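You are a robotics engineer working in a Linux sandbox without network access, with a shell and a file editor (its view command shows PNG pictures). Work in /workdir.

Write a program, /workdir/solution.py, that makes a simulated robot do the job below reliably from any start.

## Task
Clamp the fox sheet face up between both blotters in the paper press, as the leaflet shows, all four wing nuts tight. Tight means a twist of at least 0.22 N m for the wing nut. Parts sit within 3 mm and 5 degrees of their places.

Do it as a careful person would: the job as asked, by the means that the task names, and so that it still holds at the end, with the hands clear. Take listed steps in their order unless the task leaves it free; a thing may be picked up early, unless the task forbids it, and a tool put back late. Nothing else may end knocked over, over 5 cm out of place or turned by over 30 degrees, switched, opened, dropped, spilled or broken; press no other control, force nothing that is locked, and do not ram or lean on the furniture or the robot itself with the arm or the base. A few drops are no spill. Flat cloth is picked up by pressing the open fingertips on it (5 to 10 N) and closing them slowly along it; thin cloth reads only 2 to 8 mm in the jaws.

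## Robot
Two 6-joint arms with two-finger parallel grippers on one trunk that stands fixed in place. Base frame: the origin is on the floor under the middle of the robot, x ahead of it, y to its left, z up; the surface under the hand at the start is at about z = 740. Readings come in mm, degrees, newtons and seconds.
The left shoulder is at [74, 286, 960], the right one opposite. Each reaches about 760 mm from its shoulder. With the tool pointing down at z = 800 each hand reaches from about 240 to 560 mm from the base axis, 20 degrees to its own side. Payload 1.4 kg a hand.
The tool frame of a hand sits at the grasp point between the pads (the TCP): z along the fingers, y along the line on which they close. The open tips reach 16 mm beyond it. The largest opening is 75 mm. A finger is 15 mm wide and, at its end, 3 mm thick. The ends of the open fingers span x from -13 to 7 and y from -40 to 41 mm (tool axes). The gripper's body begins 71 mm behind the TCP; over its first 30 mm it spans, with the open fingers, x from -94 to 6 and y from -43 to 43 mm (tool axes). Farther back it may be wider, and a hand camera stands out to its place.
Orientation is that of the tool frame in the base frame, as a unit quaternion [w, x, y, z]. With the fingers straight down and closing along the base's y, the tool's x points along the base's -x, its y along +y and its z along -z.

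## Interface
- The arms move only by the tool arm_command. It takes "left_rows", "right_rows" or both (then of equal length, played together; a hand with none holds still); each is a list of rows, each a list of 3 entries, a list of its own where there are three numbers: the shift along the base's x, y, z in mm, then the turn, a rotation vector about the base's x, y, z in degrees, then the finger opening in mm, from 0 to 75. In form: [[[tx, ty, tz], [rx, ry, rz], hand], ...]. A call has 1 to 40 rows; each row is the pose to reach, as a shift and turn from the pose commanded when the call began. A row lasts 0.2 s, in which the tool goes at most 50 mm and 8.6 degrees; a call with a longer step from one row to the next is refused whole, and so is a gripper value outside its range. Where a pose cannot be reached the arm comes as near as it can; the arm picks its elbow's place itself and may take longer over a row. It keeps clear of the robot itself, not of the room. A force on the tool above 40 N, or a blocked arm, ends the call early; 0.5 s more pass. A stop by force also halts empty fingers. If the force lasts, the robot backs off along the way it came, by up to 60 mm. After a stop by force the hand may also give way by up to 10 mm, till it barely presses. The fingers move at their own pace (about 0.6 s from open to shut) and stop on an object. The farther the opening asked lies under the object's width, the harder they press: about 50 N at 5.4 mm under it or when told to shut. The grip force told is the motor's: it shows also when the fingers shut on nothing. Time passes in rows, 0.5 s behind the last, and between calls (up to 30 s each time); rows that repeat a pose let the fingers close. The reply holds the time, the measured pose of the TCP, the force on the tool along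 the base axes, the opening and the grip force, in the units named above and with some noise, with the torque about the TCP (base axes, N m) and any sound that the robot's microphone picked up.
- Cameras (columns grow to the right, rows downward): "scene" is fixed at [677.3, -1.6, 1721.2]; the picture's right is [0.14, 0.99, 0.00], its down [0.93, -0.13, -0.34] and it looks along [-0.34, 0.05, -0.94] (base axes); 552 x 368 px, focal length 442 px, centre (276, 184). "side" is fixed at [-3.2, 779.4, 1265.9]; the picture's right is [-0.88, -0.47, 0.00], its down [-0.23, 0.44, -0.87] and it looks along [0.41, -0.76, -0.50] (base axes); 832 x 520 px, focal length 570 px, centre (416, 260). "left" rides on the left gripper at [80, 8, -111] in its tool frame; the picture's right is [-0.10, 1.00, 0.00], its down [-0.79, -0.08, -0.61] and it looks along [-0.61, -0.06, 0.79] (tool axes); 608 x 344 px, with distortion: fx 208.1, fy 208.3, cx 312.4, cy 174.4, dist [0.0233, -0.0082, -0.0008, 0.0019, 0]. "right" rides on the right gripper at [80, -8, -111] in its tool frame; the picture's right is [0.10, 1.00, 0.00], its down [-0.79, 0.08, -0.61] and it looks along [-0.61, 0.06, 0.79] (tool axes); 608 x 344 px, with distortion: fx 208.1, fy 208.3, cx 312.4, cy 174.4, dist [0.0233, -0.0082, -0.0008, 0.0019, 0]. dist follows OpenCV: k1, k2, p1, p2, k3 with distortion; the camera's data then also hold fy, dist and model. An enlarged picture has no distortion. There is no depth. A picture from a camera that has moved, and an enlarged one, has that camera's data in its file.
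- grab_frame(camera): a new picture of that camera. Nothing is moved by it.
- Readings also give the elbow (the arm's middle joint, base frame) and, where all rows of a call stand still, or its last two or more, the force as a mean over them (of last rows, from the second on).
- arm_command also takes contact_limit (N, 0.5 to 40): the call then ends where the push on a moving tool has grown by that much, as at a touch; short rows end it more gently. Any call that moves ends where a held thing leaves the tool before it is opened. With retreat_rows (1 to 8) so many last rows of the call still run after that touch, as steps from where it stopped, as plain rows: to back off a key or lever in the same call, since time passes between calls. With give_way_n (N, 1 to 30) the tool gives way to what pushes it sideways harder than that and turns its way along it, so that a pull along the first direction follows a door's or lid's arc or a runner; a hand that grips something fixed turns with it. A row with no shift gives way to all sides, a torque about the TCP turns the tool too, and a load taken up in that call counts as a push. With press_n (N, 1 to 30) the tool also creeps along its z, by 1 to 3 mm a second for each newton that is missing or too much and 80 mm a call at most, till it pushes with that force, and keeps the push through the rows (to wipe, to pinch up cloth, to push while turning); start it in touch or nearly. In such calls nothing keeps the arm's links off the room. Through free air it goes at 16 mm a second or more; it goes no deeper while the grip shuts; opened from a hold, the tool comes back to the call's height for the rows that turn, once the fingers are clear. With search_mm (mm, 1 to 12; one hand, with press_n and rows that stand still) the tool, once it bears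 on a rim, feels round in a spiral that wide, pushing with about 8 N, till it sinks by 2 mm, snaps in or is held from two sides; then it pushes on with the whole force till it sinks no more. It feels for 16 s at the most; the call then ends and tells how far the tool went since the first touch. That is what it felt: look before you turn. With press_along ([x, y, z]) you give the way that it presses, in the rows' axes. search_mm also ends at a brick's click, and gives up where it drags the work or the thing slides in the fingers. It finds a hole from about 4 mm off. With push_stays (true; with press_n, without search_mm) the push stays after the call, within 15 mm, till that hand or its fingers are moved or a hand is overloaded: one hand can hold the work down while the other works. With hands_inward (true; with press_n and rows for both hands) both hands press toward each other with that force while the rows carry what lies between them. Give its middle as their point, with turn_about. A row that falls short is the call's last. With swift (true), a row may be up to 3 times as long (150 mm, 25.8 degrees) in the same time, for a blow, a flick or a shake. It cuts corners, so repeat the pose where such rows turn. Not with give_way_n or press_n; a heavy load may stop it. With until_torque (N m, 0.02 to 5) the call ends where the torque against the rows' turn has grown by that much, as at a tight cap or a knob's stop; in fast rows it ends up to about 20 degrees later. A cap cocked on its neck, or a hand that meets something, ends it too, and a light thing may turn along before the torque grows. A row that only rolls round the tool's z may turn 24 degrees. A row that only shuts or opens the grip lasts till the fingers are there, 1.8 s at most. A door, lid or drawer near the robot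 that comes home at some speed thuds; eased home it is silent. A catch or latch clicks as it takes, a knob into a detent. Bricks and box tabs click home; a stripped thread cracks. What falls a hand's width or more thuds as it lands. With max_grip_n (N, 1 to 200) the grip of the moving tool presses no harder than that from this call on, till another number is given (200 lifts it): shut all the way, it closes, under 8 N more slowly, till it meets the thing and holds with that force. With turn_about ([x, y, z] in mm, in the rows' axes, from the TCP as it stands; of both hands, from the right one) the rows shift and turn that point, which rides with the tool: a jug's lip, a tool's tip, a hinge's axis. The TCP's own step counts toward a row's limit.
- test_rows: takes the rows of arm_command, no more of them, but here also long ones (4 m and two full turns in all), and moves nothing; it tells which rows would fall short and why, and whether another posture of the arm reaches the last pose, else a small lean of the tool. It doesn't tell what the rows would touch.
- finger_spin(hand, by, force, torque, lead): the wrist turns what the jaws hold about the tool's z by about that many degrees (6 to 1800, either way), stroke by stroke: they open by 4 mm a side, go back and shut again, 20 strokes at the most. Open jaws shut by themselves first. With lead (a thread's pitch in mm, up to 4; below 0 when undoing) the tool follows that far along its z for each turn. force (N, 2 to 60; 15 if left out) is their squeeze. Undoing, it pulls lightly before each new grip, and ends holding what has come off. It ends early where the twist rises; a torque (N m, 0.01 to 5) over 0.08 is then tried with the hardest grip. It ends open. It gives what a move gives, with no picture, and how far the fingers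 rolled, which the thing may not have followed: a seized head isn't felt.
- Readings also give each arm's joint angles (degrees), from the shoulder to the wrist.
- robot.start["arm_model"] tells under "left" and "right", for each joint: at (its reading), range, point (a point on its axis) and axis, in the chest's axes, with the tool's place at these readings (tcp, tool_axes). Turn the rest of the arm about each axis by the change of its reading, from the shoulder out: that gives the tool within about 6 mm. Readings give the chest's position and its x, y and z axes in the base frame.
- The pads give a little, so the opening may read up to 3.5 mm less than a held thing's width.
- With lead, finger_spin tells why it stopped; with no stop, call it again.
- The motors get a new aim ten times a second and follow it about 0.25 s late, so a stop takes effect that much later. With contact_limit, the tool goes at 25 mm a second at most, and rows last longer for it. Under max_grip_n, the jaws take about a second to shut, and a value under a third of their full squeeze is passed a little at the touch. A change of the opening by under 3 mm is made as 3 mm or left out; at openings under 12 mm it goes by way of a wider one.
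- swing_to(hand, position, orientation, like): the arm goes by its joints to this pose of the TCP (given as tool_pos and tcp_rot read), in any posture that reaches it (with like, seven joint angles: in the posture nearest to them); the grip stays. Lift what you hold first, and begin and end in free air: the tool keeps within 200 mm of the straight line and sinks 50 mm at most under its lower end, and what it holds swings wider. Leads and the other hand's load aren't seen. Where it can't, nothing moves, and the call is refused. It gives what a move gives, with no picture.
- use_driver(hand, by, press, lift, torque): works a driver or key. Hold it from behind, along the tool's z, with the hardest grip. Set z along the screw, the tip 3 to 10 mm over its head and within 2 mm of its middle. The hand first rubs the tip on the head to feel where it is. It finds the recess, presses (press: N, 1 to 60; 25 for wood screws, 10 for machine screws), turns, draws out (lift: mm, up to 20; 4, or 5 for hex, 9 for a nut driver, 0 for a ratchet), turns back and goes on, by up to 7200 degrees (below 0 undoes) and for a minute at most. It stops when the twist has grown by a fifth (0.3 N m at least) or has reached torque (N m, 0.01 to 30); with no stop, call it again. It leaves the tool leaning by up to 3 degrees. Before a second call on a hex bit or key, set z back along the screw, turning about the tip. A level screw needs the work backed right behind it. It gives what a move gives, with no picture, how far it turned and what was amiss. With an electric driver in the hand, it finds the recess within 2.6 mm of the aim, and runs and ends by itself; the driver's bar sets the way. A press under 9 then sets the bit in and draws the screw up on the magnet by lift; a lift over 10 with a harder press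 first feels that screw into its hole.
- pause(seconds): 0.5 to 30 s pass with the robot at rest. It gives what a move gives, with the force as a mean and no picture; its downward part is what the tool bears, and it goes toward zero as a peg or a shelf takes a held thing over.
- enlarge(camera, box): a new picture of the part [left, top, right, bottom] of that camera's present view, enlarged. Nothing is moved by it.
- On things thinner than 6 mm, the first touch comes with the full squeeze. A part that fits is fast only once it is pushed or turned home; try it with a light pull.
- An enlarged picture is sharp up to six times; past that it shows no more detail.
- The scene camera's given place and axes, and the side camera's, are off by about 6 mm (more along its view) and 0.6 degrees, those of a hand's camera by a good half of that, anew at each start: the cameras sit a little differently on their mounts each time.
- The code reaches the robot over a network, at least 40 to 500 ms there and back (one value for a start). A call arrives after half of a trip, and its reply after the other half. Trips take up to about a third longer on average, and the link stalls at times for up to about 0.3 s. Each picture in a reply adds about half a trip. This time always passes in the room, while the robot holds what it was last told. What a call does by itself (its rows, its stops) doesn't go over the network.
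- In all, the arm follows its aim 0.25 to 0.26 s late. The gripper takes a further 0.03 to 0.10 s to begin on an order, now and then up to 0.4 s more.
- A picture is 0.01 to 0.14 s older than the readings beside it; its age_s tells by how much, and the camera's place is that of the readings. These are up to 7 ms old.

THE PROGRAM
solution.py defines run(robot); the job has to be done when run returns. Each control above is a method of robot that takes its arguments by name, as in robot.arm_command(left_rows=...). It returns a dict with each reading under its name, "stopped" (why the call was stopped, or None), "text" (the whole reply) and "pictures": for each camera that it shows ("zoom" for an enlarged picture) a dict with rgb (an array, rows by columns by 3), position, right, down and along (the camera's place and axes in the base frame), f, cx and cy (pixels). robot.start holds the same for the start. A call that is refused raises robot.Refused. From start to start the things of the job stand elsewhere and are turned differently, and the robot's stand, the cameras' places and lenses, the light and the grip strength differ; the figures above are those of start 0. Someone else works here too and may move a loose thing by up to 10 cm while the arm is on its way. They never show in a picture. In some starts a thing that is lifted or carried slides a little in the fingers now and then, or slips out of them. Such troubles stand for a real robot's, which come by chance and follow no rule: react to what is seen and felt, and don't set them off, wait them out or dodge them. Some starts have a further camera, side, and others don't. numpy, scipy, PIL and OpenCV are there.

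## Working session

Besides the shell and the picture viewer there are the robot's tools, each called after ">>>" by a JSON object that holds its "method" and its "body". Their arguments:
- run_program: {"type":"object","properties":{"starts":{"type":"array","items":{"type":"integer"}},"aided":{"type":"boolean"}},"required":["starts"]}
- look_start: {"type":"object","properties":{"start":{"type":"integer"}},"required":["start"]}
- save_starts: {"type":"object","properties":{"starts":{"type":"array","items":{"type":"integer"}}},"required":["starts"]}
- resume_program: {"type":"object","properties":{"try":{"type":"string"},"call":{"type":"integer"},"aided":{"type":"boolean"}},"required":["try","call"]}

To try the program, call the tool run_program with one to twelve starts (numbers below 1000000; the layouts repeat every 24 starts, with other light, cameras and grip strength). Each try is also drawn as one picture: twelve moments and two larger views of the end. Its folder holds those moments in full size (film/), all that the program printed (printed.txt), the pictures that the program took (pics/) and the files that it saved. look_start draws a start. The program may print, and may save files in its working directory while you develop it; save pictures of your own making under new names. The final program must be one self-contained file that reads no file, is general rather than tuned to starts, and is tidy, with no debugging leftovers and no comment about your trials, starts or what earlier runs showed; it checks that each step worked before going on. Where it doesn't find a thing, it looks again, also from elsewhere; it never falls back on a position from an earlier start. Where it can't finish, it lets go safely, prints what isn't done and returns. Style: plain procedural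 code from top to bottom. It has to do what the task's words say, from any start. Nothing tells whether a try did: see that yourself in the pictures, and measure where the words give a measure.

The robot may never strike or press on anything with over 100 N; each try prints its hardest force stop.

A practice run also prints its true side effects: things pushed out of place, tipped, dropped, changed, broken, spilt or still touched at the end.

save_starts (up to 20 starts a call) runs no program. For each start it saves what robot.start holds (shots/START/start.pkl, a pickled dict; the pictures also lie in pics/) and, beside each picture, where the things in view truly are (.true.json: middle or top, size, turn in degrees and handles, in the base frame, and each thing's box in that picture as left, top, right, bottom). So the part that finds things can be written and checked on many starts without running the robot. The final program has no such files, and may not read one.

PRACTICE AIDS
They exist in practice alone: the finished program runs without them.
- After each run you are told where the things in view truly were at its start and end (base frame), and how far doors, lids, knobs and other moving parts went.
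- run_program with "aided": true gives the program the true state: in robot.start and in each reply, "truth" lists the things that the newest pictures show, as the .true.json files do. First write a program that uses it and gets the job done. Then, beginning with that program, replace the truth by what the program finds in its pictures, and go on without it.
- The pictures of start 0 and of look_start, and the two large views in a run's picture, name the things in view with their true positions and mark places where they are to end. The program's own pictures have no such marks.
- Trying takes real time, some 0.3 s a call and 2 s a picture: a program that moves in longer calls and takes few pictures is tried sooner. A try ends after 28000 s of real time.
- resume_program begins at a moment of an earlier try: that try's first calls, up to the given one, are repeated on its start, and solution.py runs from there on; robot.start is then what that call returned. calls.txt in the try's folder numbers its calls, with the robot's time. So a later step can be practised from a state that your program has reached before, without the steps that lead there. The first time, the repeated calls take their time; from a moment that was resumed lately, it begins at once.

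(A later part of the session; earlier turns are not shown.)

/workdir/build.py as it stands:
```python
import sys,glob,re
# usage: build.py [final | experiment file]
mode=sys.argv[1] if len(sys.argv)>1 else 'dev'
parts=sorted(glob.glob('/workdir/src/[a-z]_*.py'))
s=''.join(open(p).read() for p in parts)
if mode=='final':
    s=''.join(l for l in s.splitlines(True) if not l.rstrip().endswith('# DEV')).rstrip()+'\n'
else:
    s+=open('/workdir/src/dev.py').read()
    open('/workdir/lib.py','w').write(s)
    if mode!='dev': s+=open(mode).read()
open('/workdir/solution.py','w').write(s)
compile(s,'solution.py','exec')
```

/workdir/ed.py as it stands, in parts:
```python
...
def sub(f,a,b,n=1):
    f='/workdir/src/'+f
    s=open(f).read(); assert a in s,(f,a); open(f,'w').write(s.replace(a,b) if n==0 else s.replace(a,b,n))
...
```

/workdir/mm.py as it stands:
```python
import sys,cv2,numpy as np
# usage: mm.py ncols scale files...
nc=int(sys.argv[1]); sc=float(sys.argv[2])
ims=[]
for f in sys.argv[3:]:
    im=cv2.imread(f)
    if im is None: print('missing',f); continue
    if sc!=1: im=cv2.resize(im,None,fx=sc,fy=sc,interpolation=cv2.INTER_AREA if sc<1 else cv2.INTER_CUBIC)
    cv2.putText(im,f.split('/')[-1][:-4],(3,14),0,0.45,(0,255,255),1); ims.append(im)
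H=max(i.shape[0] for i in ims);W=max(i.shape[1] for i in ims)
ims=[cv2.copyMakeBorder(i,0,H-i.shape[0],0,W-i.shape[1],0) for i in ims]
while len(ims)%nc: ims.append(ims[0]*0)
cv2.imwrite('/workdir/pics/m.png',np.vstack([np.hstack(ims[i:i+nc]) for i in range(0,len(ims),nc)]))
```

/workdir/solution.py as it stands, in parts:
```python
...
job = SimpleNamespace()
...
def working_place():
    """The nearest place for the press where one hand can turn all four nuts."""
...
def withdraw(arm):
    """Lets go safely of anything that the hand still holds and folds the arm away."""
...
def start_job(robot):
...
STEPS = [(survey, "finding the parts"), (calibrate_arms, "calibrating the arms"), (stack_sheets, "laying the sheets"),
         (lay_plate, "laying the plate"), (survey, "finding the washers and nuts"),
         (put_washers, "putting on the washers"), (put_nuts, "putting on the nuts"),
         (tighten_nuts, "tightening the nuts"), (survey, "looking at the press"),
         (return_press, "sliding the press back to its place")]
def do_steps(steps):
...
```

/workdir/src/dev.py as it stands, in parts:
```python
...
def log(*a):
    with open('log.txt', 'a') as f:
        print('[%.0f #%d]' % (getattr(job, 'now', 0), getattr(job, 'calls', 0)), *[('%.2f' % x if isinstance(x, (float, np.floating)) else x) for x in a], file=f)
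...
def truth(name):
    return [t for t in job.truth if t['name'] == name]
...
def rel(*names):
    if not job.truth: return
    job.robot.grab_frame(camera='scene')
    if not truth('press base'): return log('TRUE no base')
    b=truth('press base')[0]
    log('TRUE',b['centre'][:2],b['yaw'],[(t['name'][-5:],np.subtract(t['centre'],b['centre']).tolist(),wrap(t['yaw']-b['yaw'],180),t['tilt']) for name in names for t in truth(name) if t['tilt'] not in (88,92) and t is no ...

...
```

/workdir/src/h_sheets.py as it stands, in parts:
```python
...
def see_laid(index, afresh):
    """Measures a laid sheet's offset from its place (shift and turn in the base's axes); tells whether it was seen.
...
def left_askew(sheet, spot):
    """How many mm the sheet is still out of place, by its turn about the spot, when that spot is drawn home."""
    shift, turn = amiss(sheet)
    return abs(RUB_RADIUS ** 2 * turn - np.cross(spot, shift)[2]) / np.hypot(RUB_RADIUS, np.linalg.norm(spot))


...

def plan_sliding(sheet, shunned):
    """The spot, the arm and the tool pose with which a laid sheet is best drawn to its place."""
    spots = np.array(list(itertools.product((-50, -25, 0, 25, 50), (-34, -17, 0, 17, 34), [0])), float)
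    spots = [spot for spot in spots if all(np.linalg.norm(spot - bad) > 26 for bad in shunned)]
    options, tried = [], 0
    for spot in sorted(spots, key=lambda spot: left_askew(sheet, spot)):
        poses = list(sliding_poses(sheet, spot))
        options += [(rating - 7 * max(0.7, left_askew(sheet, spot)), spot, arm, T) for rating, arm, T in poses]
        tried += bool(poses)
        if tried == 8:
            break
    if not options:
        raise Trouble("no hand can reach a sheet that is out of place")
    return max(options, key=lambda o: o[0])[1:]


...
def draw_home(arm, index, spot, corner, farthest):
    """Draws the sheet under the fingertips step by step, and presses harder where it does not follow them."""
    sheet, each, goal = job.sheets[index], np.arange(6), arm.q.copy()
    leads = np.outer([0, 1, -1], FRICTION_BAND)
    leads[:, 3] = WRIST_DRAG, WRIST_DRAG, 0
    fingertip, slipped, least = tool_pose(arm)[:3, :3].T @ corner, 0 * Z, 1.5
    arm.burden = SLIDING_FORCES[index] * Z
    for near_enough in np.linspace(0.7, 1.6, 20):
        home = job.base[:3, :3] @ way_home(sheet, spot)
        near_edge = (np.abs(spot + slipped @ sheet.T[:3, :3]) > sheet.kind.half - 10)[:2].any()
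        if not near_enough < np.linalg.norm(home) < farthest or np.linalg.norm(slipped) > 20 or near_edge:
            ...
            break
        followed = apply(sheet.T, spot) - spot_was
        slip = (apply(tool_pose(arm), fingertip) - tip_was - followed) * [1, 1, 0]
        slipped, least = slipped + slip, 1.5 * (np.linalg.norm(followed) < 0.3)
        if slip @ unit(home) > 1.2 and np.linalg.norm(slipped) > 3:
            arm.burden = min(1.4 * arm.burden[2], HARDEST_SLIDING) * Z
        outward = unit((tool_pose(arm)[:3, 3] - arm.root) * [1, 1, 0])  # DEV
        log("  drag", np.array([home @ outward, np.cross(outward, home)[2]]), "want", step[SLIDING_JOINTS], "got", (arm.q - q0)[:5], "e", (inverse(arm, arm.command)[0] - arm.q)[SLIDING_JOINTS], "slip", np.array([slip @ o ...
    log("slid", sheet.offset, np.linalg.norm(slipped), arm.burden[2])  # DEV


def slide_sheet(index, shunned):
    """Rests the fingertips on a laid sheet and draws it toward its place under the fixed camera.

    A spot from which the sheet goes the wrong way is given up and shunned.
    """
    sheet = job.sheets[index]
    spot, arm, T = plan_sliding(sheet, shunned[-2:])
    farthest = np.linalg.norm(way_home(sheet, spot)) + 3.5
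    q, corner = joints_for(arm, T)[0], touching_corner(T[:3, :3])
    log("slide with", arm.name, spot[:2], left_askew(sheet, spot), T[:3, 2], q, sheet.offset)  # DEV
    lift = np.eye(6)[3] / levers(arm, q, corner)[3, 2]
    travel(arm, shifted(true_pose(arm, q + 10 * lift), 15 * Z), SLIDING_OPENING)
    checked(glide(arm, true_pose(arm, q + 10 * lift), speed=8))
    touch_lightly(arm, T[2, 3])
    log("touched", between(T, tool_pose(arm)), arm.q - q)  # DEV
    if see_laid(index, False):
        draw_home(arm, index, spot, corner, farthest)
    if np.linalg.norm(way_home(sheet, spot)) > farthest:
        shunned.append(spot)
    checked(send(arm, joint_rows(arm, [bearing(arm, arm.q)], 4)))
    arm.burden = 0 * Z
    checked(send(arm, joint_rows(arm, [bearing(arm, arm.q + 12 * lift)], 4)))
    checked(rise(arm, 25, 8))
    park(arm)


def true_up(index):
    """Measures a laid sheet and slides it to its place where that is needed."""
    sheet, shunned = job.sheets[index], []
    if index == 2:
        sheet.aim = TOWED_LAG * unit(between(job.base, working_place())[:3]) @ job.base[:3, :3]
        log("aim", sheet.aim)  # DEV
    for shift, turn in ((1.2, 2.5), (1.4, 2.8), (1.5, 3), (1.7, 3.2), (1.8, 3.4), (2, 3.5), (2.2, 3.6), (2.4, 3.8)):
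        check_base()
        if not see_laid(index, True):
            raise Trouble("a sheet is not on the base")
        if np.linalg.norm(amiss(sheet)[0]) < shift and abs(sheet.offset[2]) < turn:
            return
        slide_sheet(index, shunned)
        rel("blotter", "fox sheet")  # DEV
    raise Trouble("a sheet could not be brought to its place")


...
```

```bash
cd /workdir && sed -n 100,266p src/l_moving.py
```

```text
    tip = find_stud(hand_view(arm, [tip, tip - 20 * Z], 26), seat, tip, 18)
    checked(glide(arm, shifted(round_stud(tip), 14 * Z), round_stud(tip), speed=8))
    return shut_round(arm, round_stud(tip), 8)


def tow_press(target):
    """Draws the press along by a stud, so that nothing rubs on the sheets, which are not clamped yet."""
    seat = leading_seat(between(job.base, target)[:3])
    shift, options = stud_tip(seat, target) - stud_tip(seat), []
    for arm, turn in itertools.product(job.arms, range(-80, 81, 20)):
        yaw = heading(stud_tip(seat) - arm.root) + turn
        T = on_stud(seat, yaw, SPIN_LEAN)
        room = min(room_for(arm, T, NUT_OPENING, names_at(seat)), joints_for(arm, shifted(T, shift + 40 * Z))[1], 12)
        options.append((room - abs(turn) / 100, arm, yaw))
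    room, arm, yaw = max(options, key=lambda o: o[0])
    if room < 0:
        raise Trouble("no hand can draw the press to where it is wanted")
    log("TOW", arm.name, seat.index, shift, between(job.base, target), room)  # DEV
    job.home = job.base if job.home is None else job.home
    take_stud(arm, seat, yaw)
    guess = towed(haul(arm, np.r_[shift, 0, 0, 0])[:3])
    see_press([turned(guess, stud_tip(seat, guess), Z, a) for a in (0, 4, -4, 8, -8, 12, -12, 16, -16)], 16)
    rel("blotter", "press plate")  # DEV


def plan_slide(target):
    """The arm and the grip on the handle with which the press can be slid to the target."""
    options, skip = [], ["handle", "plate", "stud", "base"] + [name_of(part) for part in press_parts()]
    for arm, (grip, lean) in itertools.product(job.arms, handle_grips()):
        ends = [job.plate.T @ grip, target @ inv(job.base) @ job.plate.T @ grip]
        room = room_along(arm, ends + [shifted(T, 45 * Z) for T in ends])
        if (room > 1 and posture_ok(arm, ends[0], HANDLE_OPENING, 1, skip[:2])
                and posture_ok(arm, ends[1], HANDLE_OPENING, 5, skip)):
            options.append((min(room, 24) - abs(lean) / 4, arm, grip))
    if not options:
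        raise Trouble("no hand can slide the press to where it is wanted")
    return max(options, key=lambda o: o[0])[1:]


def slide_press(target):
    """Slides the clamped press by its handle, with a part of its weight taken off the board."""
    arm, grip = plan_slide(target)
    log("SLIDE", arm.name, grip[:3, 2], between(job.base, target))  # DEV
    plate = job.plate.T
    take_handle(arm, grip)
    come = haul(arm, between(job.base, target), 4)
    job.plate.T = plate
    see_press(swivelled(twisted(job.base, come), (0, 4, -4)), 20)
    rel("blotter", "press plate")  # DEV


def setting_down(kind, hold, R, spot):
    """The tool pose, turned as R, in which the held part or the fingers just touch the spot."""
    T = pose(R, spot - R @ apply(hold, kind.middle))
    lowest = np.vstack([apply(T @ hold, np.vstack(kind.body)), apply(T, TIP_CORNERS)])[:, 2].min()
    return shifted(T, (spot[2] - lowest) * Z)


def righting_lean(kind, hold, wanted=0):
    """The lean in which the hand holds the part most nearly at the wanted tilt, and by how much it misses that."""
    tilts = {lean: tipped(kind, pose(pointing_down(0, lean), 0 * Z) @ hold) for lean in range(-28, 45, 3)}
    return min(((lean, abs(tilt - wanted)) for lean, tilt in tilts.items()), key=lambda item: item[1])


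def free_spots(part, near, target):
    """Places on the board with room for the fingers and off the press's way; roomy ones near the point come first."""
    grid = itertools.product(np.arange(30 - BOARD[0], 120, 20), np.arange(30 - BOARD[1], BOARD[1] - 29, 20), [0])
    spots = apply(job.board, list(grid))
    room = clearances(np.c_[spots + 8 * Z, np.zeros(len(spots))][:, None], ["table", "board", name_of(part)]).min(0)
    cost = np.linalg.norm(spots - near, axis=1) - np.minimum(room, 60) - 25 * over_board(spots, -45)
    free = (room > 42) & (off_path(target, spots) > 52)
    return spots[free][np.argsort(cost[free])]


def ways_to_take(part, righting, original=None):
    """Arm, grip (turn and lean) and the lean for setting down, for the proper grips on a part; the best first.

    A nut that has tipped beyond its side is righted in steps, from one way of resting to the next.
    """
    options, tilt = [], tilt_of(part.T)
    for_nut = (0, 35) if tilt < 105 else (85, 12) if tilt < 150 else (118, 12)
    wanted, allowed = (0, 50) if part.kind is WASHER else for_nut
    skews = (0, 10, -10, 20, -20) if part.kind is WASHER and not lies_flat(part) else (0,)
    for arm, lean in itertools.product(job.arms, range(-25, 45, 6)):
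        for turn, askew in itertools.product([best_grip(arm, part, lean)[1]] if lies_flat(part) else (0, 180), skews):
            T = grip_pose(part, turn + askew, lean)
            later, miss = righting_lean(part.kind, inv(T) @ part.T, wanted) if righting else (lean, 0)
            room = room_for(arm, T, grip_size(part)[1], [name_of(original or part)]) if miss < allowed else 0
            if room > 0:
                rating = min(room, 8) - miss / 2 - (abs(lean - 8) + abs(later - 8)) / 12 - abs(askew) / 2 + whim()
                options.append((rating, arm, (turn + askew, lean), later))
    return [option[1:] for option in sorted(options, key=lambda o: -o[0])]


def ways_to_pinch(part):
    """The same for any way at all to get the fingertips round a part that is hemmed in."""
    options = []
    for arm, grip in itertools.product(job.arms, itertools.product(range(0, 360, 15), range(-24, 45, 11), (0, 5, -5))):
        turn, lean, back = grip
        room = room_for(arm, grip_pose(part, *grip), grip_size(part, turn)[1], [name_of(part)])
        if room > 0:
            rating = min(room, 5) - abs(back) / 3 - abs(lean - 8) / 12 - abs(wrap(turn, 90)) / 30 + whim()
            options.append((rating, arm, grip, lean))
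    return [option[1:] for option in sorted(options, key=lambda o: -o[0])]


def plan_setting_down(arm, part, hold, lean, takers, target):
    """The tool pose that sets the part on a free spot: upright for one of the takers, else ready for righting.

    A nut is held poorly by its wing tips, so it is not carried far that way.
    """
    near = np.mean([hand.root * [1, 1, 0] + [330, 0, BOARD_Z] for hand in [arm] + takers[:1]], axis=0)
    if part.kind is NUT and not lies_flat(part):
        near, takers = (3 * part.T[:3, 3] + near) / 4, takers and job.arms
    for spot in free_spots(part, near, target)[:40]:
        for turn in (0, 30, -30, 60, -60, 90, -90):
            T = setting_down(part.kind, hold, pointing_down(heading(spot - arm.root) + turn, lean), spot)
            if room_for(arm, T, grip_size(part)[1], [name_of(part)]) < 3:
                continue
            laid = SimpleNamespace(kind=part.kind, T=T @ hold)
            if tipped(part.kind, laid.T) > 55:
                if ways_to_take(laid, True, part):
                    return T
                continue
            laid.T = levelled(laid.T, spot[2] - underside(part.kind))
            if not takers or any(best_grip(taker, laid, SPIN_LEAN, part)[0] > 4 for taker in takers):
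                return T
    return None


def set_down(arm, T):
    part = arm.held
    travel(arm, shifted(T, 35 * Z))
    settle(arm, shifted(T, 35 * Z), 3, 2)
    try:
        bear_down(arm, T, 2)
    except Slip:
        print("A part shifted in the fingers as it was set down.")
    let_go(arm, min(75, max(arm.gap, grip_size(part)[0]) + 16))
    checked(rise(arm, 40))
    look_at(arm, part, 14)
    to_floor(part)


def moves_for(parts, takers):
    """Parts, each with ways to take it and with the hands that should reach it afterwards; the most useful first."""
    for righting, wanted in ((True, takers), (True, []), (False, [])):
        for part in parts:
            if (wanted is takers or not lies_flat(part)) and whim() < 4:
                yield part, ways_to_take(part, righting), wanted
    for part in parts:
        yield part, ways_to_pinch(part), []


def move_small(parts, takers, target):
    """Brings one of the washers or nuts to a free spot off the press's way, if it can be upright and to a taker."""
    for part, ways, wanted in moves_for(parts, takers):
        for arm, grip, later in ways[:12]:
            T = plan_setting_down(arm, part, inv(grip_pose(part, *grip)) @ part.T, later, wanted, target)
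            if T is not None:
                log("MOVE", arm.name, part.T[:3, 3], tilt_of(part.T), grip, later, T[:3, 3])  # DEV
                if pick_small(arm, part, *grip):
                    set_down(arm, T)
                return
    raise Trouble("no hand can move a loose part to a better place")
```

```bash
cd /workdir && cat ed.py | head -30; python3 - <<'E'
from ed import *
f='src/h_sheets.py'
sub(f,'''def plan_sliding(sheet, shunned):
    """The spot, the arm and the tool pose with which a laid sheet is best drawn to its place."""''','''def plan_sliding(sheet, shunned, skidders):
    """The spot, the arm and the tool pose with which a laid sheet is best drawn to its place."""''')
sub(f,'''        options += [(rating - 7 * max(0.7, left_askew(sheet, spot)), spot, arm, T) for rating, arm, T in poses]
''','''        options += [(rating - 7 * max(0.7, left_askew(sheet, spot)) - 12 * skidders.count(arm.name), spot, arm, T)
                    for rating, arm, T in poses]
''')
sub(f,'''    """Draws the sheet under the fingertips step by step, and presses harder where it does not follow them."""
''','''    """Draws the sheet under the fingertips step by step, harder where it stays behind; tells how far they skidded."""
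''')
sub(f,'''    log("slid", sheet.offset, np.linalg.norm(slipped), arm.burden[2])  # DEV
''','''    log("slid", sheet.offset, np.linalg.norm(slipped), arm.burden[2])  # DEV
    return np.linalg.norm(slipped)
''')
sub(f,'''def slide_sheet(index, shunned):''','''def slide_sheet(index, shunned, skidders):''')
sub(f,'''    A spot from which the sheet goes the wrong way is given up and shunned.
''','''    A spot from which the sheet goes the wrong way is shunned after that, and so is a hand that only skids over it.
''')
sub(f,"plan_sliding(sheet, shunned[-2:])","plan_sliding(sheet, shunned[-2:], skidders)")
sub(f,'''    if see_laid(index, False):
        draw_home(arm, index, spot, corner, farthest)
''','''    if see_laid(index, False) and draw_home(arm, index, spot, corner, farthest) > 15:
        skidders.append(arm.name)
''')
sub(f,"sheet, shunned = job.sheets[index], []","sheet, shunned, skidders = job.sheets[index], [], []")
sub(f,"slide_sheet(index, shunned)\n","slide_sheet(index, shunned, skidders)\n")
sub('src/dev.py',"for name in names for t in truth(name)","for name in ('blotter','fox sheet','press plate') for t in truth(name)")
E
cat > exp50.py <<'E'
def run(robot):
    start_job(robot)
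    do_steps(STEPS[:6])
    rel()
    if working_place() is not job.base:
        do_steps([(bring_press, 'tow')])
    rel()
    for arm in job.arms: withdraw(arm)
E
python3 build.py exp50.py; tail -12 solution.py
```

```text
import re
def sub(f,a,b,n=1):
    f='/workdir/src/'+f
    s=open(f).read(); assert a in s,(f,a); open(f,'w').write(s.replace(a,b) if n==0 else s.replace(a,b,n))
def func(f,name,new):
    f='/workdir/src/'+f
    s=open(f).read()
    m=re.search(r'^def %s\(.*?(?=^\n\n(?:def |# -|[A-Z_]+ = )|\Z)'%name,s,re.S|re.M); assert m,(f,name)
    tail=s[m.end():]
    new=new.strip('\n')
    open(f,'w').write(s[:m.start()]+(new+'\n'+(tail if tail else '\n\n') if new else tail[2:]))
    log('PROBE', seat.index, out)
    send(arm, [forward(arm, arm.q)]); fingers(arm, NUT_OPENING)
    log('PROBE went', wings - see_nut(arm, seat, foot, gap, wings + np.arange(0, 180, 15))[2])
    rise(arm, 35)
def run(robot):
    start_job(robot)
    do_steps(STEPS[:6])
    rel()
    if working_place() is not job.base:
        do_steps([(bring_press, 'tow')])
    rel()
    for arm in job.arms: withdraw(arm)Traceback (most recent call last):
  File "<stdin>", line 3, in <module>
  File "/workdir/ed.py", line 4, in sub
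    s=open(f).read(); assert a in s,(f,a); open(f,'w').write(s.replace(a,b) if n==0 else s.replace(a,b,n))
      ~~~~^^^
FileNotFoundError: [Errno 2] No such file or directory: '/workdir/src/src/h_sheets.py'
```

>>> {"method": "run_program", "body": {"starts": [164,169,170,171,174,175], "aided": true}}

```text
start 164: the program ran to its end; ended at 575 s after 447 calls; force stops 0; side effects: none; picture: runs/085_start164/film.png
truly, at the start (base frame, mm): press base middle [466.0, 19.0, 776.0], turned -89.0 degrees; blotter middle [483.0, -208.0, 815.0], turned 90.0 degrees; fox sheet middle [483.0, -161.0, 805.0], turned -90.0 degrees; blotter middle [483.0, -258.0, 815.0], turned 90.0 degrees; press plate middle [481.0, 369.0, 767.0], turned -177.0 degrees; spacer washer middle [274.0, 245.0, 750.0], turned 97.0 degrees; spacer washer middle [493.0, 209.0, 752.0], turned 146.0 degrees; spacer washer middle [447.0, 212.0, 752.0], turned -120.0 degrees; spacer washer middle [326.0, 214.0, 752.0], turned 162.0 degrees; wing nut middle [326.0, -110.0, 758.0], turned 160.0 degrees; wing nut middle [326.0, -172.0, 758.0], turned 175.0 degrees; wing nut middle [309.0, -216.0, 756.0], turned -65.0 degrees; wing nut middle [327.0, -280.0, 756.0], turned -84.0 degrees; sheet holder middle [483.0, -210.0, 762.0], turned -90.0 degrees; press drawing board middle [438.0, 50.0, 744.0], turned -90.0 degrees
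truly, at the end (base frame, mm): press base middle [339.0, 127.0, 775.0], turned -92.0 degrees; blotter middle [339.0, 126.0, 770.0], turned -91.0 degrees; fox sheet middle [340.0, 125.0, 771.0], turned -92.0 degrees; blotter middle [339.0, 126.0, 773.0], turned -91.0 degrees; press plate middle [339.0, 126.0, 793.0], turned 88.0 degrees; spacer washer middle [435.0, 49.0, 791.0], turned 125.0 degrees; spacer washer middle [243.0, 204.0, 788.0], turned 117.0 degrees; spacer washer middle [239.0, 54.0, 788.0], turned -152.0 degrees; spacer washer middle [439.0, 199.0, 791.0], turned -179.0 degrees; wing nut middle [326.0, -110.0, 758.0], turned 160.0 degrees; wing nut middle [326.0, -172.0, 758.0], turned 175.0 degrees; wing nut middle [310.0, -218.0, 756.0], turned -65.0 degrees; wing nut middle [328.0, -282.0, 756.0], turned -84.0 degrees; folded shirt middle [403.0, -695.0, 771.0], turned -89.0 degrees

start 169: the program ran to its end; ended at 594 s after 500 calls; force stops 0; side effects: none; picture: runs/085_start169/film.png
truly, at the start (base frame, mm): press base middle [508.0, 200.0, 776.0], turned -90.0 degrees; blotter middle [533.0, -58.0, 815.0], turned 90.0 degrees; fox sheet middle [533.0, -11.0, 805.0], turned -90.0 degrees; blotter middle [533.0, -108.0, 815.0], turned 90.0 degrees; press plate middle [523.0, 455.0, 767.0], turned -90.0 degrees; spacer washer middle [474.0, 327.0, 752.0], turned 33.0 degrees; spacer washer middle [334.0, 592.0, 752.0], turned -153.0 degrees; spacer washer middle [394.0, 600.0, 749.0], turned 162.0 degrees; spacer washer middle [375.0, 382.0, 752.0], turned -24.0 degrees; wing nut middle [376.0, 40.0, 758.0], turned 160.0 degrees; wing nut middle [370.0, 0.0, 756.0], turned 20.0 degrees; wing nut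 middle [376.0, -84.0, 758.0], turned -170.0 degrees; wing nut middle [387.0, -160.0, 756.0], turned 90.0 degrees; folded shirt middle [453.0, -545.0, 771.0], turned -89.0 degrees; folded shirt middle [463.0, -540.0, 750.0], turned -91.0 degrees; press drawing board middle [488.0, 200.0, 744.0], turned -90.0 degrees
truly, at the end (base frame, mm): press base middle [448.0, 255.0, 776.0], turned -91.0 degrees; blotter middle [448.0, 255.0, 771.0], turned -92.0 degrees; fox sheet middle [449.0, 255.0, 772.0], turned -91.0 degrees; blotter middle [448.0, 255.0, 774.0], turned -92.0 degrees; press plate middle [448.0, 255.0, 794.0], turned -91.0 degrees; spacer washer middle [351.0, 331.0, 791.0], turned -76.0 degrees; spacer washer middle [547.0, 329.0, 791.0], turned 152.0 degrees; spacer washer middle [545.0, 180.0, 791.0], turned 97.0 degrees; spacer washer middle [350.0, 181.0, 791.0], turned -85.0 degrees; wing nut middle [376.0, 40.0, 758.0], turned 160.0 degrees; wing nut middle [372.0, 0.0, 756.0], turned 20.0 degrees; wing nut middle [376.0, -84.0, 758.0], turned -170.0 degrees; wing nut middle [387.0, -162.0, 756.0], turned 90.0 degrees

start 170: the program ran to its end; ended at 667 s after 553 calls; force stops 0; side effects: none; picture: runs/085_start170/film.png
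truly, at the start (base frame, mm): press base middle [508.0, 200.0, 776.0], turned -90.0 degrees; blotter middle [533.0, -58.0, 815.0], turned 90.0 degrees; fox sheet middle [533.0, -11.0, 805.0], turned -90.0 degrees; blotter middle [533.0, -108.0, 815.0], turned 90.0 degrees; press plate middle [539.0, 542.0, 767.0], turned 0.0 degrees; spacer washer middle [341.0, 211.0, 752.0], turned 87.0 degrees; spacer washer middle [355.0, 321.0, 752.0], turned -81.0 degrees; spacer washer middle [375.0, 427.0, 752.0], turned 71.0 degrees; spacer washer middle [332.0, 544.0, 752.0], turned -70.0 degrees; wing nut middle [377.0, 20.0, 756.0], turned 148.0 degrees; wing nut middle [376.0, -22.0, 758.0], turned 175.0 degrees; wing nut middle [369.0, -100.0, 756.0], turned 14.0 degrees; wing nut middle [376.0, -146.0, 758.0], turned -155.0 degrees; folded shirt middle [453.0, -545.0, 771.0], turned -89.0 degrees; press drawing board middle [488.0, 200.0, 744.0], turned -90.0 degrees; folded shirt middle [463.0, -540.0, 750.0], turned -91.0 degrees
truly, at the end (base frame, mm): press base middle [417.0, 272.0, 776.0], turned -89.0 degrees; blotter middle [416.0, 273.0, 771.0], turned -89.0 degrees; fox sheet middle [417.0, 271.0, 772.0], turned -90.0 degrees; blotter middle [417.0, 272.0, 774.0], turned -90.0 degrees; press plate middle [417.0, 272.0, 794.0], turned -89.0 degrees; spacer washer middle [321.0, 195.0, 791.0], turned 55.0 degrees; spacer washer middle [318.0, 346.0, 791.0], turned -43.0 degrees; spacer washer middle [515.0, 199.0, 791.0], turned 97.0 degrees; spacer washer middle [513.0, 349.0, 791.0], turned -109.0 degrees; wing nut middle [379.0, 19.0, 756.0], turned 148.0 degrees; wing nut middle [376.0, -22.0, 758.0], turned 175.0 degrees; wing nut middle [372.0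, -99.0, 756.0], turned 14.0 degrees; wing nut middle [376.0, -146.0, 758.0], turned -155.0 degrees; folded shirt middle [453.0, -545.0, 771.0], turned -89.0 degrees

start 171: the program ran to its end; ended at 551 s after 469 calls; force stops 0; side effects: none; picture: runs/085_start171/film.png
truly, at the start (base frame, mm): press base middle [558.0, 150.0, 776.0], turned -90.0 degrees; blotter middle [583.0, -108.0, 815.0], turned 90.0 degrees; fox sheet middle [583.0, -61.0, 805.0], turned -90.0 degrees; blotter middle [583.0, -158.0, 815.0], turned 90.0 degrees; press plate middle [597.0, 409.0, 767.0], turned -86.0 degrees; spacer washer middle [384.0, 523.0, 752.0], turned -89.0 degrees; spacer washer middle [381.0, 188.0, 752.0], turned 137.0 degrees; spacer washer middle [374.0, 273.0, 750.0], turned 17.0 degrees; spacer washer middle [536.0, 539.0, 752.0], turned 101.0 degrees; wing nut middle [426.0, -10.0, 758.0], turned 160.0 degrees; wing nut middle [438.0, -86.0, 756.0], turned 70.0 degrees; wing nut middle [441.0, -143.0, 756.0], turned -55.0 degrees; wing nut middle [426.0, -196.0, 758.0], turned -155.0 degrees; press drawing board middle [538.0, 150.0, 744.0], turned -90.0 degrees; sheet holder middle [583.0, -110.0, 762.0], turned -90.0 degrees
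truly, at the end (base frame, mm): press base middle [436.0, 250.0, 775.0], turned -90.0 degrees; blotter middle [436.0, 249.0, 770.0], turned -91.0 degrees; fox sheet middle [438.0, 261.0, 771.0], turned -91.0 degrees; blotter middle [436.0, 250.0, 773.0], turned -92.0 degrees; press plate middle [435.0, 250.0, 792.0], turned -91.0 degrees; spacer washer middle [338.0, 325.0, 788.0], turned -121.0 degrees; spacer washer middle [337.0, 175.0, 788.0], turned 131.0 degrees; spacer washer middle [535.0, 324.0, 791.0], turned 71.0 degrees; spacer washer middle [532.0, 174.0, 791.0], turned 50.0 degrees; wing nut middle [426.0, -10.0, 758.0], turned 160.0 degrees; wing nut middle [438.0, -83.0, 756.0], turned 70.0 degrees; wing nut middle [443.0, -145.0, 756.0], turned -55.0 degrees; wing nut middle [426.0, -196.0, 758.0], turned -155.0 degrees

start 174: the program ran to its end; ended at 618 s after 494 calls; force stops 0; side effects: none; picture: runs/085_start174/film.png
truly, at the start (base frame, mm): press base middle [508.0, 0.0, 776.0], turned -90.0 degrees; blotter middle [533.0, -258.0, 815.0], turned 90.0 degrees; fox sheet middle [533.0, -211.0, 805.0], turned -90.0 degrees; blotter middle [533.0, -308.0, 815.0], turned 90.0 degrees; press plate middle [523.0, 255.0, 767.0], turned -90.0 degrees; spacer washer middle [344.0, 128.0, 752.0], turned 7.0 degrees; spacer washer middle [440.0, 132.0, 752.0], turned 25.0 degrees; spacer washer middle [504.0, 379.0, 752.0], turned -63.0 degrees; spacer washer middle [360.0, 392.0, 752.0], turned -139.0 degrees; wing nut middle [394.0, -150.0, 756.0], turned -165.0 degrees; wing nut middle [376.0, -222.0, 758.0], turned 175.0 degrees; wing nut middle [376.0, -284.0, 758.0], turned -170.0 degrees; wing nut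 middle [376.0, -346.0, 758.0], turned -155.0 degrees; sheet holder middle [533.0, -260.0, 762.0], turned -90.0 degrees; press drawing board middle [488.0, 0.0, 744.0], turned -90.0 degrees
truly, at the end (base frame, mm): press base middle [385.0, 146.0, 775.0], turned -105.0 degrees; blotter middle [385.0, 146.0, 770.0], turned -105.0 degrees; fox sheet middle [386.0, 146.0, 771.0], turned -106.0 degrees; blotter middle [386.0, 147.0, 773.0], turned -105.0 degrees; press plate middle [385.0, 147.0, 793.0], turned -104.0 degrees; spacer washer middle [271.0, 98.0, 788.0], turned -34.0 degrees; spacer washer middle [309.0, 243.0, 788.0], turned -1.0 degrees; spacer washer middle [460.0, 49.0, 791.0], turned -98.0 degrees; spacer washer middle [498.0, 194.0, 791.0], turned -171.0 degrees; wing nut middle [396.0, -149.0, 756.0], turned -165.0 degrees; wing nut middle [376.0, -222.0, 758.0], turned 175.0 degrees; wing nut middle [376.0, -284.0, 758.0], turned -170.0 degrees; wing nut middle [376.0, -346.0, 758.0], turned -155.0 degrees

start 175: the program ran to its end; ended at 551 s after 488 calls; force stops 0; side effects: none; picture: runs/085_start175/film.png
truly, at the start (base frame, mm): press base middle [508.0, 100.0, 776.0], turned -90.0 degrees; blotter middle [533.0, -158.0, 815.0], turned 90.0 degrees; fox sheet middle [533.0, -111.0, 805.0], turned -90.0 degrees; blotter middle [533.0, -208.0, 815.0], turned 90.0 degrees; press plate middle [523.0, 355.0, 767.0], turned -90.0 degrees; spacer washer middle [374.0, 312.0, 752.0], turned 1.0 degrees; spacer washer middle [324.0, 112.0, 750.0], turned 152.0 degrees; spacer washer middle [345.0, 413.0, 752.0], turned -150.0 degrees; spacer washer middle [440.0, 502.0, 749.0], turned 115.0 degrees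; wing nut middle [376.0, -60.0, 758.0], turned 160.0 degrees; wing nut middle [376.0, -122.0, 758.0], turned 175.0 degrees; wing nut middle [365.0, -194.0, 756.0], turned -120.0 degrees; wing nut middle [364.0, -241.0, 756.0], turned -21.0 degrees; press drawing board middle [488.0, 100.0, 744.0], turned -90.0 degrees; sheet holder middle [533.0, -160.0, 762.0], turned -90.0 degrees
truly, at the end (base frame, mm): press base middle [401.0, 198.0, 775.0], turned -96.0 degrees; blotter middle [402.0, 198.0, 770.0], turned -97.0 degrees; fox sheet middle [403.0, 197.0, 771.0], turned -96.0 degrees; blotter middle [402.0, 199.0, 773.0], turned -95.0 degrees; press plate middle [401.0, 198.0, 793.0], turned -95.0 degrees; spacer washer middle [297.0, 133.0, 788.0], turned -42.0 degrees; spacer washer middle [506.0, 264.0, 791.0], turned 169.0 degrees; spacer washer middle [311.0, 282.0, 789.0], turned 164.0 degrees; spacer washer middle [491.0, 114.0, 791.0], turned 0.0 degrees; wing nut middle [376.0, -60.0, 758.0], turned 160.0 degrees; wing nut middle [376.0, -122.0, 758.0], turned 175.0 degrees; wing nut middle [366.0, -192.0, 756.0], turned -120.0 degrees; wing nut middle [367.0, -241.0, 756.0], turned -21.0 degrees
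```

```bash
cd /workdir && grep -n "TRUE\|snapshot\|slid \|slide with\|PLAN\|TROUBLE\| 120$\|touch \[\|ease\|_held\|_drift" runs/085_start171/log.txt | cut -c1-200 | head -64
```

```text
51:[75 #66] snapshot cal
55:[92 #79] PLAN right 36 [-0.59 -0.81  0.  ]
57:[96 #82] 025_held [-3.68  0.27 -0.   -0.66  0.15  0.13] 0.98
59:[98 #85] 027_drift [-0.58  2.02  0.93] [-0.78  0.15  0.5 ] 0.86
60:[98 #86] 028_held [-0.2   0.71 -0.    0.62  0.25  0.08] 1.00
61:[100 #87] touch [-0.78 -0.61  0.82 -0.11  0.22  0.11] [-0.6 -0.4 -0.4]
62:[102 #89] ease [-0.83  0.38  0.37 -0.04 -0.09 -0.05] 1.30
64:[114 #94] TRUE [558.0, 150.0] -90.00 [('otter', [-3.0, -3.0, -5.0], -1.0, 0)]
65:[114 #94] snapshot laid0
68:[114 #96] 030_laid 0 [-2.8  -2.58 -0.98] 0.98 120
69:[114 #96] slide with left [50. 34.] 0.41 [ 0.7  -0.16 -0.69] [  -6.44   46.04   14.06 -106.36   -3.74   75.94] [-2.8  -2.58 -0.98]
101:[149 #130] slid [-0.2  -1.08 -0.89] 4.70 5.60
103:[162 #136] TRUE [558.0, 150.0] -90.00 [('otter', [0.0, -1.0, -5.0], -1.0, 0)]
106:[162 #138] 047_laid 0 [ 0.36 -0.98 -0.98] 0.98 120
110:[179 #148] PLAN right 36 [-0.59 -0.81  0.  ]
112:[183 #151] 049_held [-1.92  1.63 -0.    0.09  0.31  0.6 ] 1.00
115:[186 #157] 051_drift [ 3.68 -2.13 -8.65] [-0.86  0.24  0.46] 0.70
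116:[186 #158] 052_held [-0.31  0.1  -0.    0.13  0.08  0.04] 0.99
117:[188 #159] touch [ 0.65 -0.35  3.44  0.15 -0.11 -0.12] [0.  0.7 0.7]
118:[191 #161] ease [ 0.25  0.44  1.27  0.18 -0.18 -0.02] -6.73
120:[202 #166] TRUE [558.0, 150.0] -90.00 [('otter', [0.0, -1.0, -5.0], -1.0, 0), ('otter', [25.0, -312.0, 39.0], 19.0, 90), ('sheet', [0.0, 1.0, -4.0], -1.0, 0)]
121:[202 #166] snapshot laid1
123:[202 #168] 054_laid 1 [-0.3  0.7 -0.6] 0.98 120
124:[202 #170] 055_laid 0 [ 0.36 -0.98 -0.98] 0.98 120
128:[216 #179] PLAN right 36 [-0.41 -0.91  0.  ]
130:[220 #182] 057_held [-0.45  1.59 -4.73 -0.2   0.    0.38] 0.50
131:[220 #183] 058_held [-9.37  1.6  -0.01 -0.56  0.26  0.28] 0.99
133:[226 #187] 060_drift [0.36 0.85 1.22] [-0.52  0.06  0.4 ] 0.78
134:[226 #188] 061_held [ 0.29  0.16 -0.    0.16  0.01  0.11] 1.00
135:[228 #189] touch [0.01 0.17 2.26 0.11 0.14 0.08] [0.  0.9 1.3]
136:[231 #191] ease [-1.01  0.72 -3.77 -0.08  0.11  0.11] -2.54
138:[241 #196] TRUE [558.0, 150.0] -90.00 [('otter', [0.0, -1.0, -5.0], -1.0, 0), ('otter', [-5.0, -3.0, -2.0], -4.0, 0), ('sheet', [1.0, 11.0, -4.0], -1.0, 0)]
139:[241 #196] snapshot laid2
143:[241 #198] 063_laid 2 [-4.5  -2.88 -3.55] 0.66 120
144:[241 #198] slide with left [50. 34.] 0.80 [ 0.63 -0.14 -0.77] [ -6.93  46.46   7.   -93.85  -3.09  75.64] [-4.5  -2.88 -3.55]
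164:[271 #221] slid [-1.2   1.42 -1.9 ] 0.13 1.50
166:[282 #227] TRUE [558.0, 150.0] -90.00 [('otter', [0.0, -1.0, -5.0], -1.0, 0), ('otter', [-1.0, 1.0, -2.0], -2.0, 0), ('sheet', [1.0, 11.0, -4.0], -1.0, 0)]
169:[282 #229] 074_laid 2 [-0.79  1.27 -1.58] 0.76 120
171:[282 #231] TRUE [558.0, 150.0] -90.00 [('otter', [0.0, -1.0, -5.0], -1.0, 0), ('otter', [-1.0, 1.0, -2.0], -2.0, 0), ('sheet', [1.0, 11.0, -4.0], -1.0, 0)]
172:[282 #231] snapshot sheets
174:[282 #231] PLAN left [ 0.5   0.   -0.87]
187:[306 #252] TRUE [558.0, 150.0] -90.00 [('plate', [0.0, 0.0, 55.0], 0.0, 1)]
196:[328 #264] TRUE [558.0, 150.0] -90.00 [('otter', [0.0, -1.0, -5.0], -1.0, 0), ('otter', [-1.0, 1.0, -2.0], -2.0, 0), ('plate', [-1.0, 1.0, 18.0], 0.0, 0)]
197:[328 #264] snapshot plate
237:[361 #301] touch [-0.51 -0.13 -7.65] [-1.2  0.7  0.2]
262:[394 #330] touch [-0.72  0.3  -1.25] [-1.7  0.1  4.1]
268:[402 #336] touch [-0.02 -0.18 -8.71] [-0.7  0.6  0. ]
321:[488 #411] TRUE [436.0, 250.0] -90.00 [('otter', [0.0, -1.0, -5.0], -1.0, 1), ('otter', [0.0, 0.0, -2.0], -2.0, 1), ('plate', [-1.0, 0.0, 17.0], -1.0, 1)]
347:[515 #436] touch [-0.59  0.61 -7.45] [-1.  -0.2  1.3]
369:[541 #460] touch [ 0.35 -0.07 -6.29] [-1.5  0.3  0.9]
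371:[545 #465] TRUE [436.0, 250.0] -90.00 [('otter', [0.0, -1.0, -5.0], -1.0, 1), ('otter', [0.0, 0.0, -2.0], -2.0, 1), ('plate', [-1.0, 0.0, 17.0], -1.0, 1), ('asher', [-98.0, 75.0, 13.0], -31.0, 1),
372:[545 #465] snapshot washers
373:[545 #466] TRUE [436.0, 250.0] -90.00 []
374:[545 #467] TRUE [436.0, 250.0] -90.00 []
```

```bash
cd /workdir && d=runs/085_start171; sed -n 125,138p $d/log.txt | cut -c1-200; python3 mm.py 3 0.6 $d/dbg/054_laid.jpg $d/dbg/057_held.jpg $d/dbg/058_held.jpg $d/dbg/060_drift.jpg $d/dbg/061_held.jpg $d/dbg/063_laid.jpg; sed -n 186,197p $d/calls.txt | cut -c1-250; grep -n "^BLOTTER\|^FOX" -A2 src/d_shapes.py
```

```text
[204 #171] regain right False [ 0.5   1.38 -1.51  0.3   0.07  0.15]
[209 #173] 056_sheet [-0.55 -1.12 -0.29  1.36  0.03 -0.68] 0.73
[215 #178] gap 1.00 2.00
[216 #179] PLAN right 36 [-0.41 -0.91  0.  ]
[217 #180] regain right False [-0.04  0.55 -1.58 -0.16  0.21  0.18]
[220 #182] 057_held [-0.45  1.59 -4.73 -0.2   0.    0.38] 0.50
[220 #183] 058_held [-9.37  1.6  -0.01 -0.56  0.26  0.28] 0.99
[220 #184] 059_base [ 0.02 -0.22 -0.   -0.    0.   -0.01] 0.99 0.60
[226 #187] 060_drift [0.36 0.85 1.22] [-0.52  0.06  0.4 ] 0.78
[226 #188] 061_held [ 0.29  0.16 -0.    0.16  0.01  0.11] 1.00
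[228 #189] touch [0.01 0.17 2.26 0.11 0.14 0.08] [0.  0.9 1.3]
[231 #191] ease [-1.01  0.72 -3.77 -0.08  0.11  0.11] -2.54
[235 #194] regain right False [ 0.01  0.36 -1.88 -0.02 -0.1  -0.03]
[241 #196] TRUE [558.0, 150.0] -90.00 [('otter', [0.0, -1.0, -5.0], -1.0, 0), ('otter', [-5.0, -3.0, -2.0], -4.0, 0), ('sheet', [1.0, 11.0, -4.0], -1.0, 0)]
186 226.0 s arm_command
187 226.1 s enlarge
188 226.2 s enlarge
189 227.7 s arm_command
190 229.0 s arm_command
191 230.6 s arm_command
192 231.6 s arm_command
193 234.6 s arm_command
194 235.4 s swing_to
195 241.2 s arm_command
196 241.2 s grab_frame
197 243.3 s enlarge
88:BLOTTER = make_kind([block((83, 62), -1, 1)], bluish, blue_inside, 5)
89:FOX = make_kind([block((74, 52.5), -0.3, 0.3)], None, any_edge, 5)
90-
91-
```

View /workdir/pics/m.png

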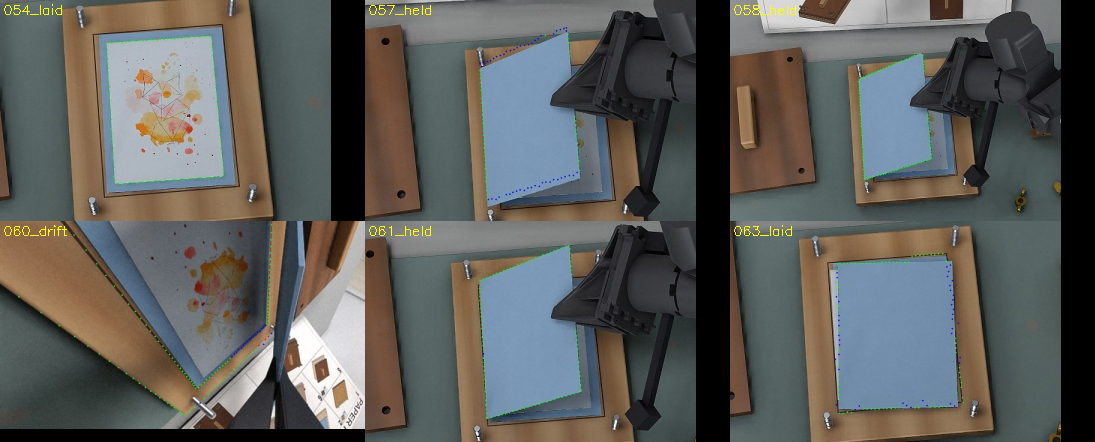

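```bash
cd /workdir && cat > solution.py <<'E'
import numpy as np
def run(robot):
    s=robot.start
    print({k:s[k] for k in s if k.startswith('right') and k[6:] in('tool_pos','finger_gap')})
    seen=set()
    for cam in ('right','side','scene'):
        try: r=robot.grab_frame(camera=cam)
        except Exception as e: continue
        for t in r.get('truth',[]):
            k=(t['name'],tuple(t['centre']),t['yaw'],t.get('tilt'))
            if t['name'] in('blotter','fox sheet') and k not in seen: print(*k); seen.add(k)
    r=robot.enlarge(camera='right',box=[100,20,520,300])
E
```

```text
(no output)
```

>>> {"method": "resume_program", "body": {"try": "085_start171", "call": 189, "aided": true}}

```text
start 171: the program ran to its end; ended at 228 s after 4 calls; force stops 0; side effects: press blotter2 is still touched; picture: runs/086_start171/film.png
truly, at the start (base frame, mm): press base middle [558.0, 150.0, 776.0], turned -90.0 degrees; blotter middle [583.0, -108.0, 815.0], turned 90.0 degrees; fox sheet middle [583.0, -61.0, 805.0], turned -90.0 degrees; blotter middle [583.0, -158.0, 815.0], turned 90.0 degrees; press plate middle [597.0, 409.0, 767.0], turned -86.0 degrees; spacer washer middle [384.0, 523.0, 752.0], turned -89.0 degrees; spacer washer middle [381.0, 188.0, 752.0], turned 137.0 degrees; spacer washer middle [374.0, 273.0, 750.0], turned 17.0 degrees; spacer washer middle [536.0, 539.0, 752.0], turned 101.0 degrees; wing nut middle [426.0, -10.0, 758.0], turned 160.0 degrees; wing nut middle [438.0, -86.0, 756.0], turned 70.0 degrees; wing nut middle [441.0, -143.0, 756.0], turned -55.0 degrees; wing nut middle [426.0, -196.0, 758.0], turned -155.0 degrees; press drawing board middle [538.0, 150.0, 744.0], turned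 -90.0 degrees; sheet holder middle [583.0, -110.0, 762.0], turned -90.0 degrees
truly, at the end (base frame, mm): press base middle [558.0, 150.0, 776.0], turned -90.0 degrees; blotter middle [558.0, 149.0, 771.0], turned -91.0 degrees; fox sheet middle [558.0, 151.0, 772.0], turned -91.0 degrees; blotter middle [558.0, 157.0, 815.0], turned -90.0 degrees; press plate middle [597.0, 409.0, 767.0], turned -86.0 degrees; spacer washer middle [384.0, 523.0, 752.0], turned -89.0 degrees; spacer washer middle [381.0, 188.0, 752.0], turned 137.0 degrees; spacer washer middle [374.0, 273.0, 750.0], turned 16.0 degrees; spacer washer middle [536.0, 539.0, 752.0], turned 101.0 degrees; wing nut middle [426.0, -10.0, 758.0], turned 160.0 degrees; wing nut middle [438.0, -84.0, 756.0], turned 70.0 degrees; wing nut middle [443.0, -145.0, 756.0], turned -55.0 degrees; wing nut middle [426.0, -196.0, 758.0], turned -155.0 degrees; press drawing board middle [538.0, 150.0, 744.0], turned -90.0 degrees; sheet holder middle [583.0, -112.0, 762.0], turned -90.0 degrees; leaflet middle [849.0, 172.0, 873.0], turned -92.0 degrees
{'right_tool_pos': [561.9, 115.8, 849.9], 'right_finger_gap': 1.0}
blotter (558.0, 149.0, 771.0) -91.0 0
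fox sheet (558.0, 151.0, 772.0) -91.0 0
blotter (558.0, 157.0, 815.0) -90.0 35
```

>>> {"method": "resume_program", "body": {"try": "085_start171", "call": 190, "aided": true}}

```text
start 171: the program ran to its end; ended at 230 s after 4 calls; force stops 0; side effects: press blotter2 is still touched; picture: runs/087_start171/film.png
truly, at the start (base frame, mm): press base middle [558.0, 150.0, 776.0], turned -90.0 degrees; blotter middle [583.0, -108.0, 815.0], turned 90.0 degrees; fox sheet middle [583.0, -61.0, 805.0], turned -90.0 degrees; blotter middle [583.0, -158.0, 815.0], turned 90.0 degrees; press plate middle [597.0, 409.0, 767.0], turned -86.0 degrees; spacer washer middle [384.0, 523.0, 752.0], turned -89.0 degrees; spacer washer middle [381.0, 188.0, 752.0], turned 137.0 degrees; spacer washer middle [374.0, 273.0, 750.0], turned 17.0 degrees; spacer washer middle [536.0, 539.0, 752.0], turned 101.0 degrees; wing nut middle [426.0, -10.0, 758.0], turned 160.0 degrees; wing nut middle [438.0, -86.0, 756.0], turned 70.0 degrees; wing nut middle [441.0, -143.0, 756.0], turned -55.0 degrees; wing nut middle [426.0, -196.0, 758.0], turned -155.0 degrees; press drawing board middle [538.0, 150.0, 744.0], turned -90.0 degrees; sheet holder middle [583.0, -110.0, 762.0], turned -90.0 degrees
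truly, at the end (base frame, mm): press base middle [558.0, 150.0, 776.0], turned -90.0 degrees; blotter middle [558.0, 149.0, 771.0], turned -91.0 degrees; fox sheet middle [558.0, 151.0, 772.0], turned -91.0 degrees; blotter middle [557.0, 154.0, 800.0], turned -91.0 degrees; press plate middle [597.0, 409.0, 767.0], turned -86.0 degrees; spacer washer middle [384.0, 523.0, 752.0], turned -89.0 degrees; spacer washer middle [381.0, 188.0, 752.0], turned 137.0 degrees; spacer washer middle [374.0, 273.0, 750.0], turned 16.0 degrees; spacer washer middle [536.0, 539.0, 752.0], turned 101.0 degrees; wing nut middle [426.0, -10.0, 758.0], turned 160.0 degrees; wing nut middle [438.0, -84.0, 756.0], turned 70.0 degrees; wing nut middle [443.0, -145.0, 756.0], turned -55.0 degrees; wing nut middle [426.0, -196.0, 758.0], turned -155.0 degrees; press drawing board middle [538.0, 150.0, 744.0], turned -90.0 degrees; sheet holder middle [583.0, -112.0, 762.0], turned -90.0 degrees; leaflet middle [849.0, 172.0, 873.0], turned -92.0 degrees
{'right_tool_pos': [560.8, 115.2, 846.2], 'right_finger_gap': 41.7}
blotter (558.0, 149.0, 771.0) -91.0 0
fox sheet (558.0, 151.0, 772.0) -91.0 0
blotter (557.0, 154.0, 800.0) -91.0 26
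```

>>> {"method": "resume_program", "body": {"try": "085_start171", "call": 191, "aided": true}}

```text
start 171: the program ran to its end; ended at 231 s after 4 calls; force stops 0; side effects: press blotter2 is still touched; picture: runs/088_start171/film.png
truly, at the start (base frame, mm): press base middle [558.0, 150.0, 776.0], turned -90.0 degrees; blotter middle [583.0, -108.0, 815.0], turned 90.0 degrees; fox sheet middle [583.0, -61.0, 805.0], turned -90.0 degrees; blotter middle [583.0, -158.0, 815.0], turned 90.0 degrees; press plate middle [597.0, 409.0, 767.0], turned -86.0 degrees; spacer washer middle [384.0, 523.0, 752.0], turned -89.0 degrees; spacer washer middle [381.0, 188.0, 752.0], turned 137.0 degrees; spacer washer middle [374.0, 273.0, 750.0], turned 17.0 degrees; spacer washer middle [536.0, 539.0, 752.0], turned 101.0 degrees; wing nut middle [426.0, -10.0, 758.0], turned 160.0 degrees; wing nut middle [438.0, -86.0, 756.0], turned 70.0 degrees; wing nut middle [441.0, -143.0, 756.0], turned -55.0 degrees; wing nut middle [426.0, -196.0, 758.0], turned -155.0 degrees; press drawing board middle [538.0, 150.0, 744.0], turned -90.0 degrees; sheet holder middle [583.0, -110.0, 762.0], turned -90.0 degrees
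truly, at the end (base frame, mm): press base middle [558.0, 150.0, 776.0], turned -90.0 degrees; blotter middle [558.0, 149.0, 771.0], turned -91.0 degrees; fox sheet middle [559.0, 161.0, 772.0], turned -91.0 degrees; blotter middle [552.0, 144.0, 786.0], turned -94.0 degrees; press plate middle [597.0, 409.0, 767.0], turned -86.0 degrees; spacer washer middle [384.0, 523.0, 752.0], turned -89.0 degrees; spacer washer middle [381.0, 188.0, 752.0], turned 137.0 degrees; spacer washer middle [374.0, 273.0, 750.0], turned 16.0 degrees; spacer washer middle [536.0, 539.0, 752.0], turned 101.0 degrees; wing nut middle [426.0, -10.0, 758.0], turned 160.0 degrees; wing nut middle [438.0, -84.0, 756.0], turned 70.0 degrees; wing nut middle [443.0, -145.0, 756.0], turned -55.0 degrees; wing nut middle [426.0, -196.0, 758.0], turned -155.0 degrees; press drawing board middle [538.0, 150.0, 744.0], turned -90.0 degrees; sheet holder middle [583.0, -112.0, 762.0], turned -90.0 degrees; leaflet middle [849.0, 172.0, 873.0], turned -92.0 degrees
{'right_tool_pos': [552.0, 97.9, 818.3], 'right_finger_gap': 41.7}
blotter (558.0, 149.0, 771.0) -91.0 0
fox sheet (559.0, 161.0, 772.0) -91.0 0
blotter (552.0, 144.0, 786.0) -94.0 11
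```

```bash
cd /workdir && ls runs/088_start171/pics | head; python3 mm.py 2 1 runs/087_start171/pics/*zoom*.png runs/088_start171/pics/*zoom*.png
```

```text
222_right.json
222_right.png
223_side.json
223_side.png
224_scene.json
224_scene.png
225_zoom.json
225_zoom.png
```

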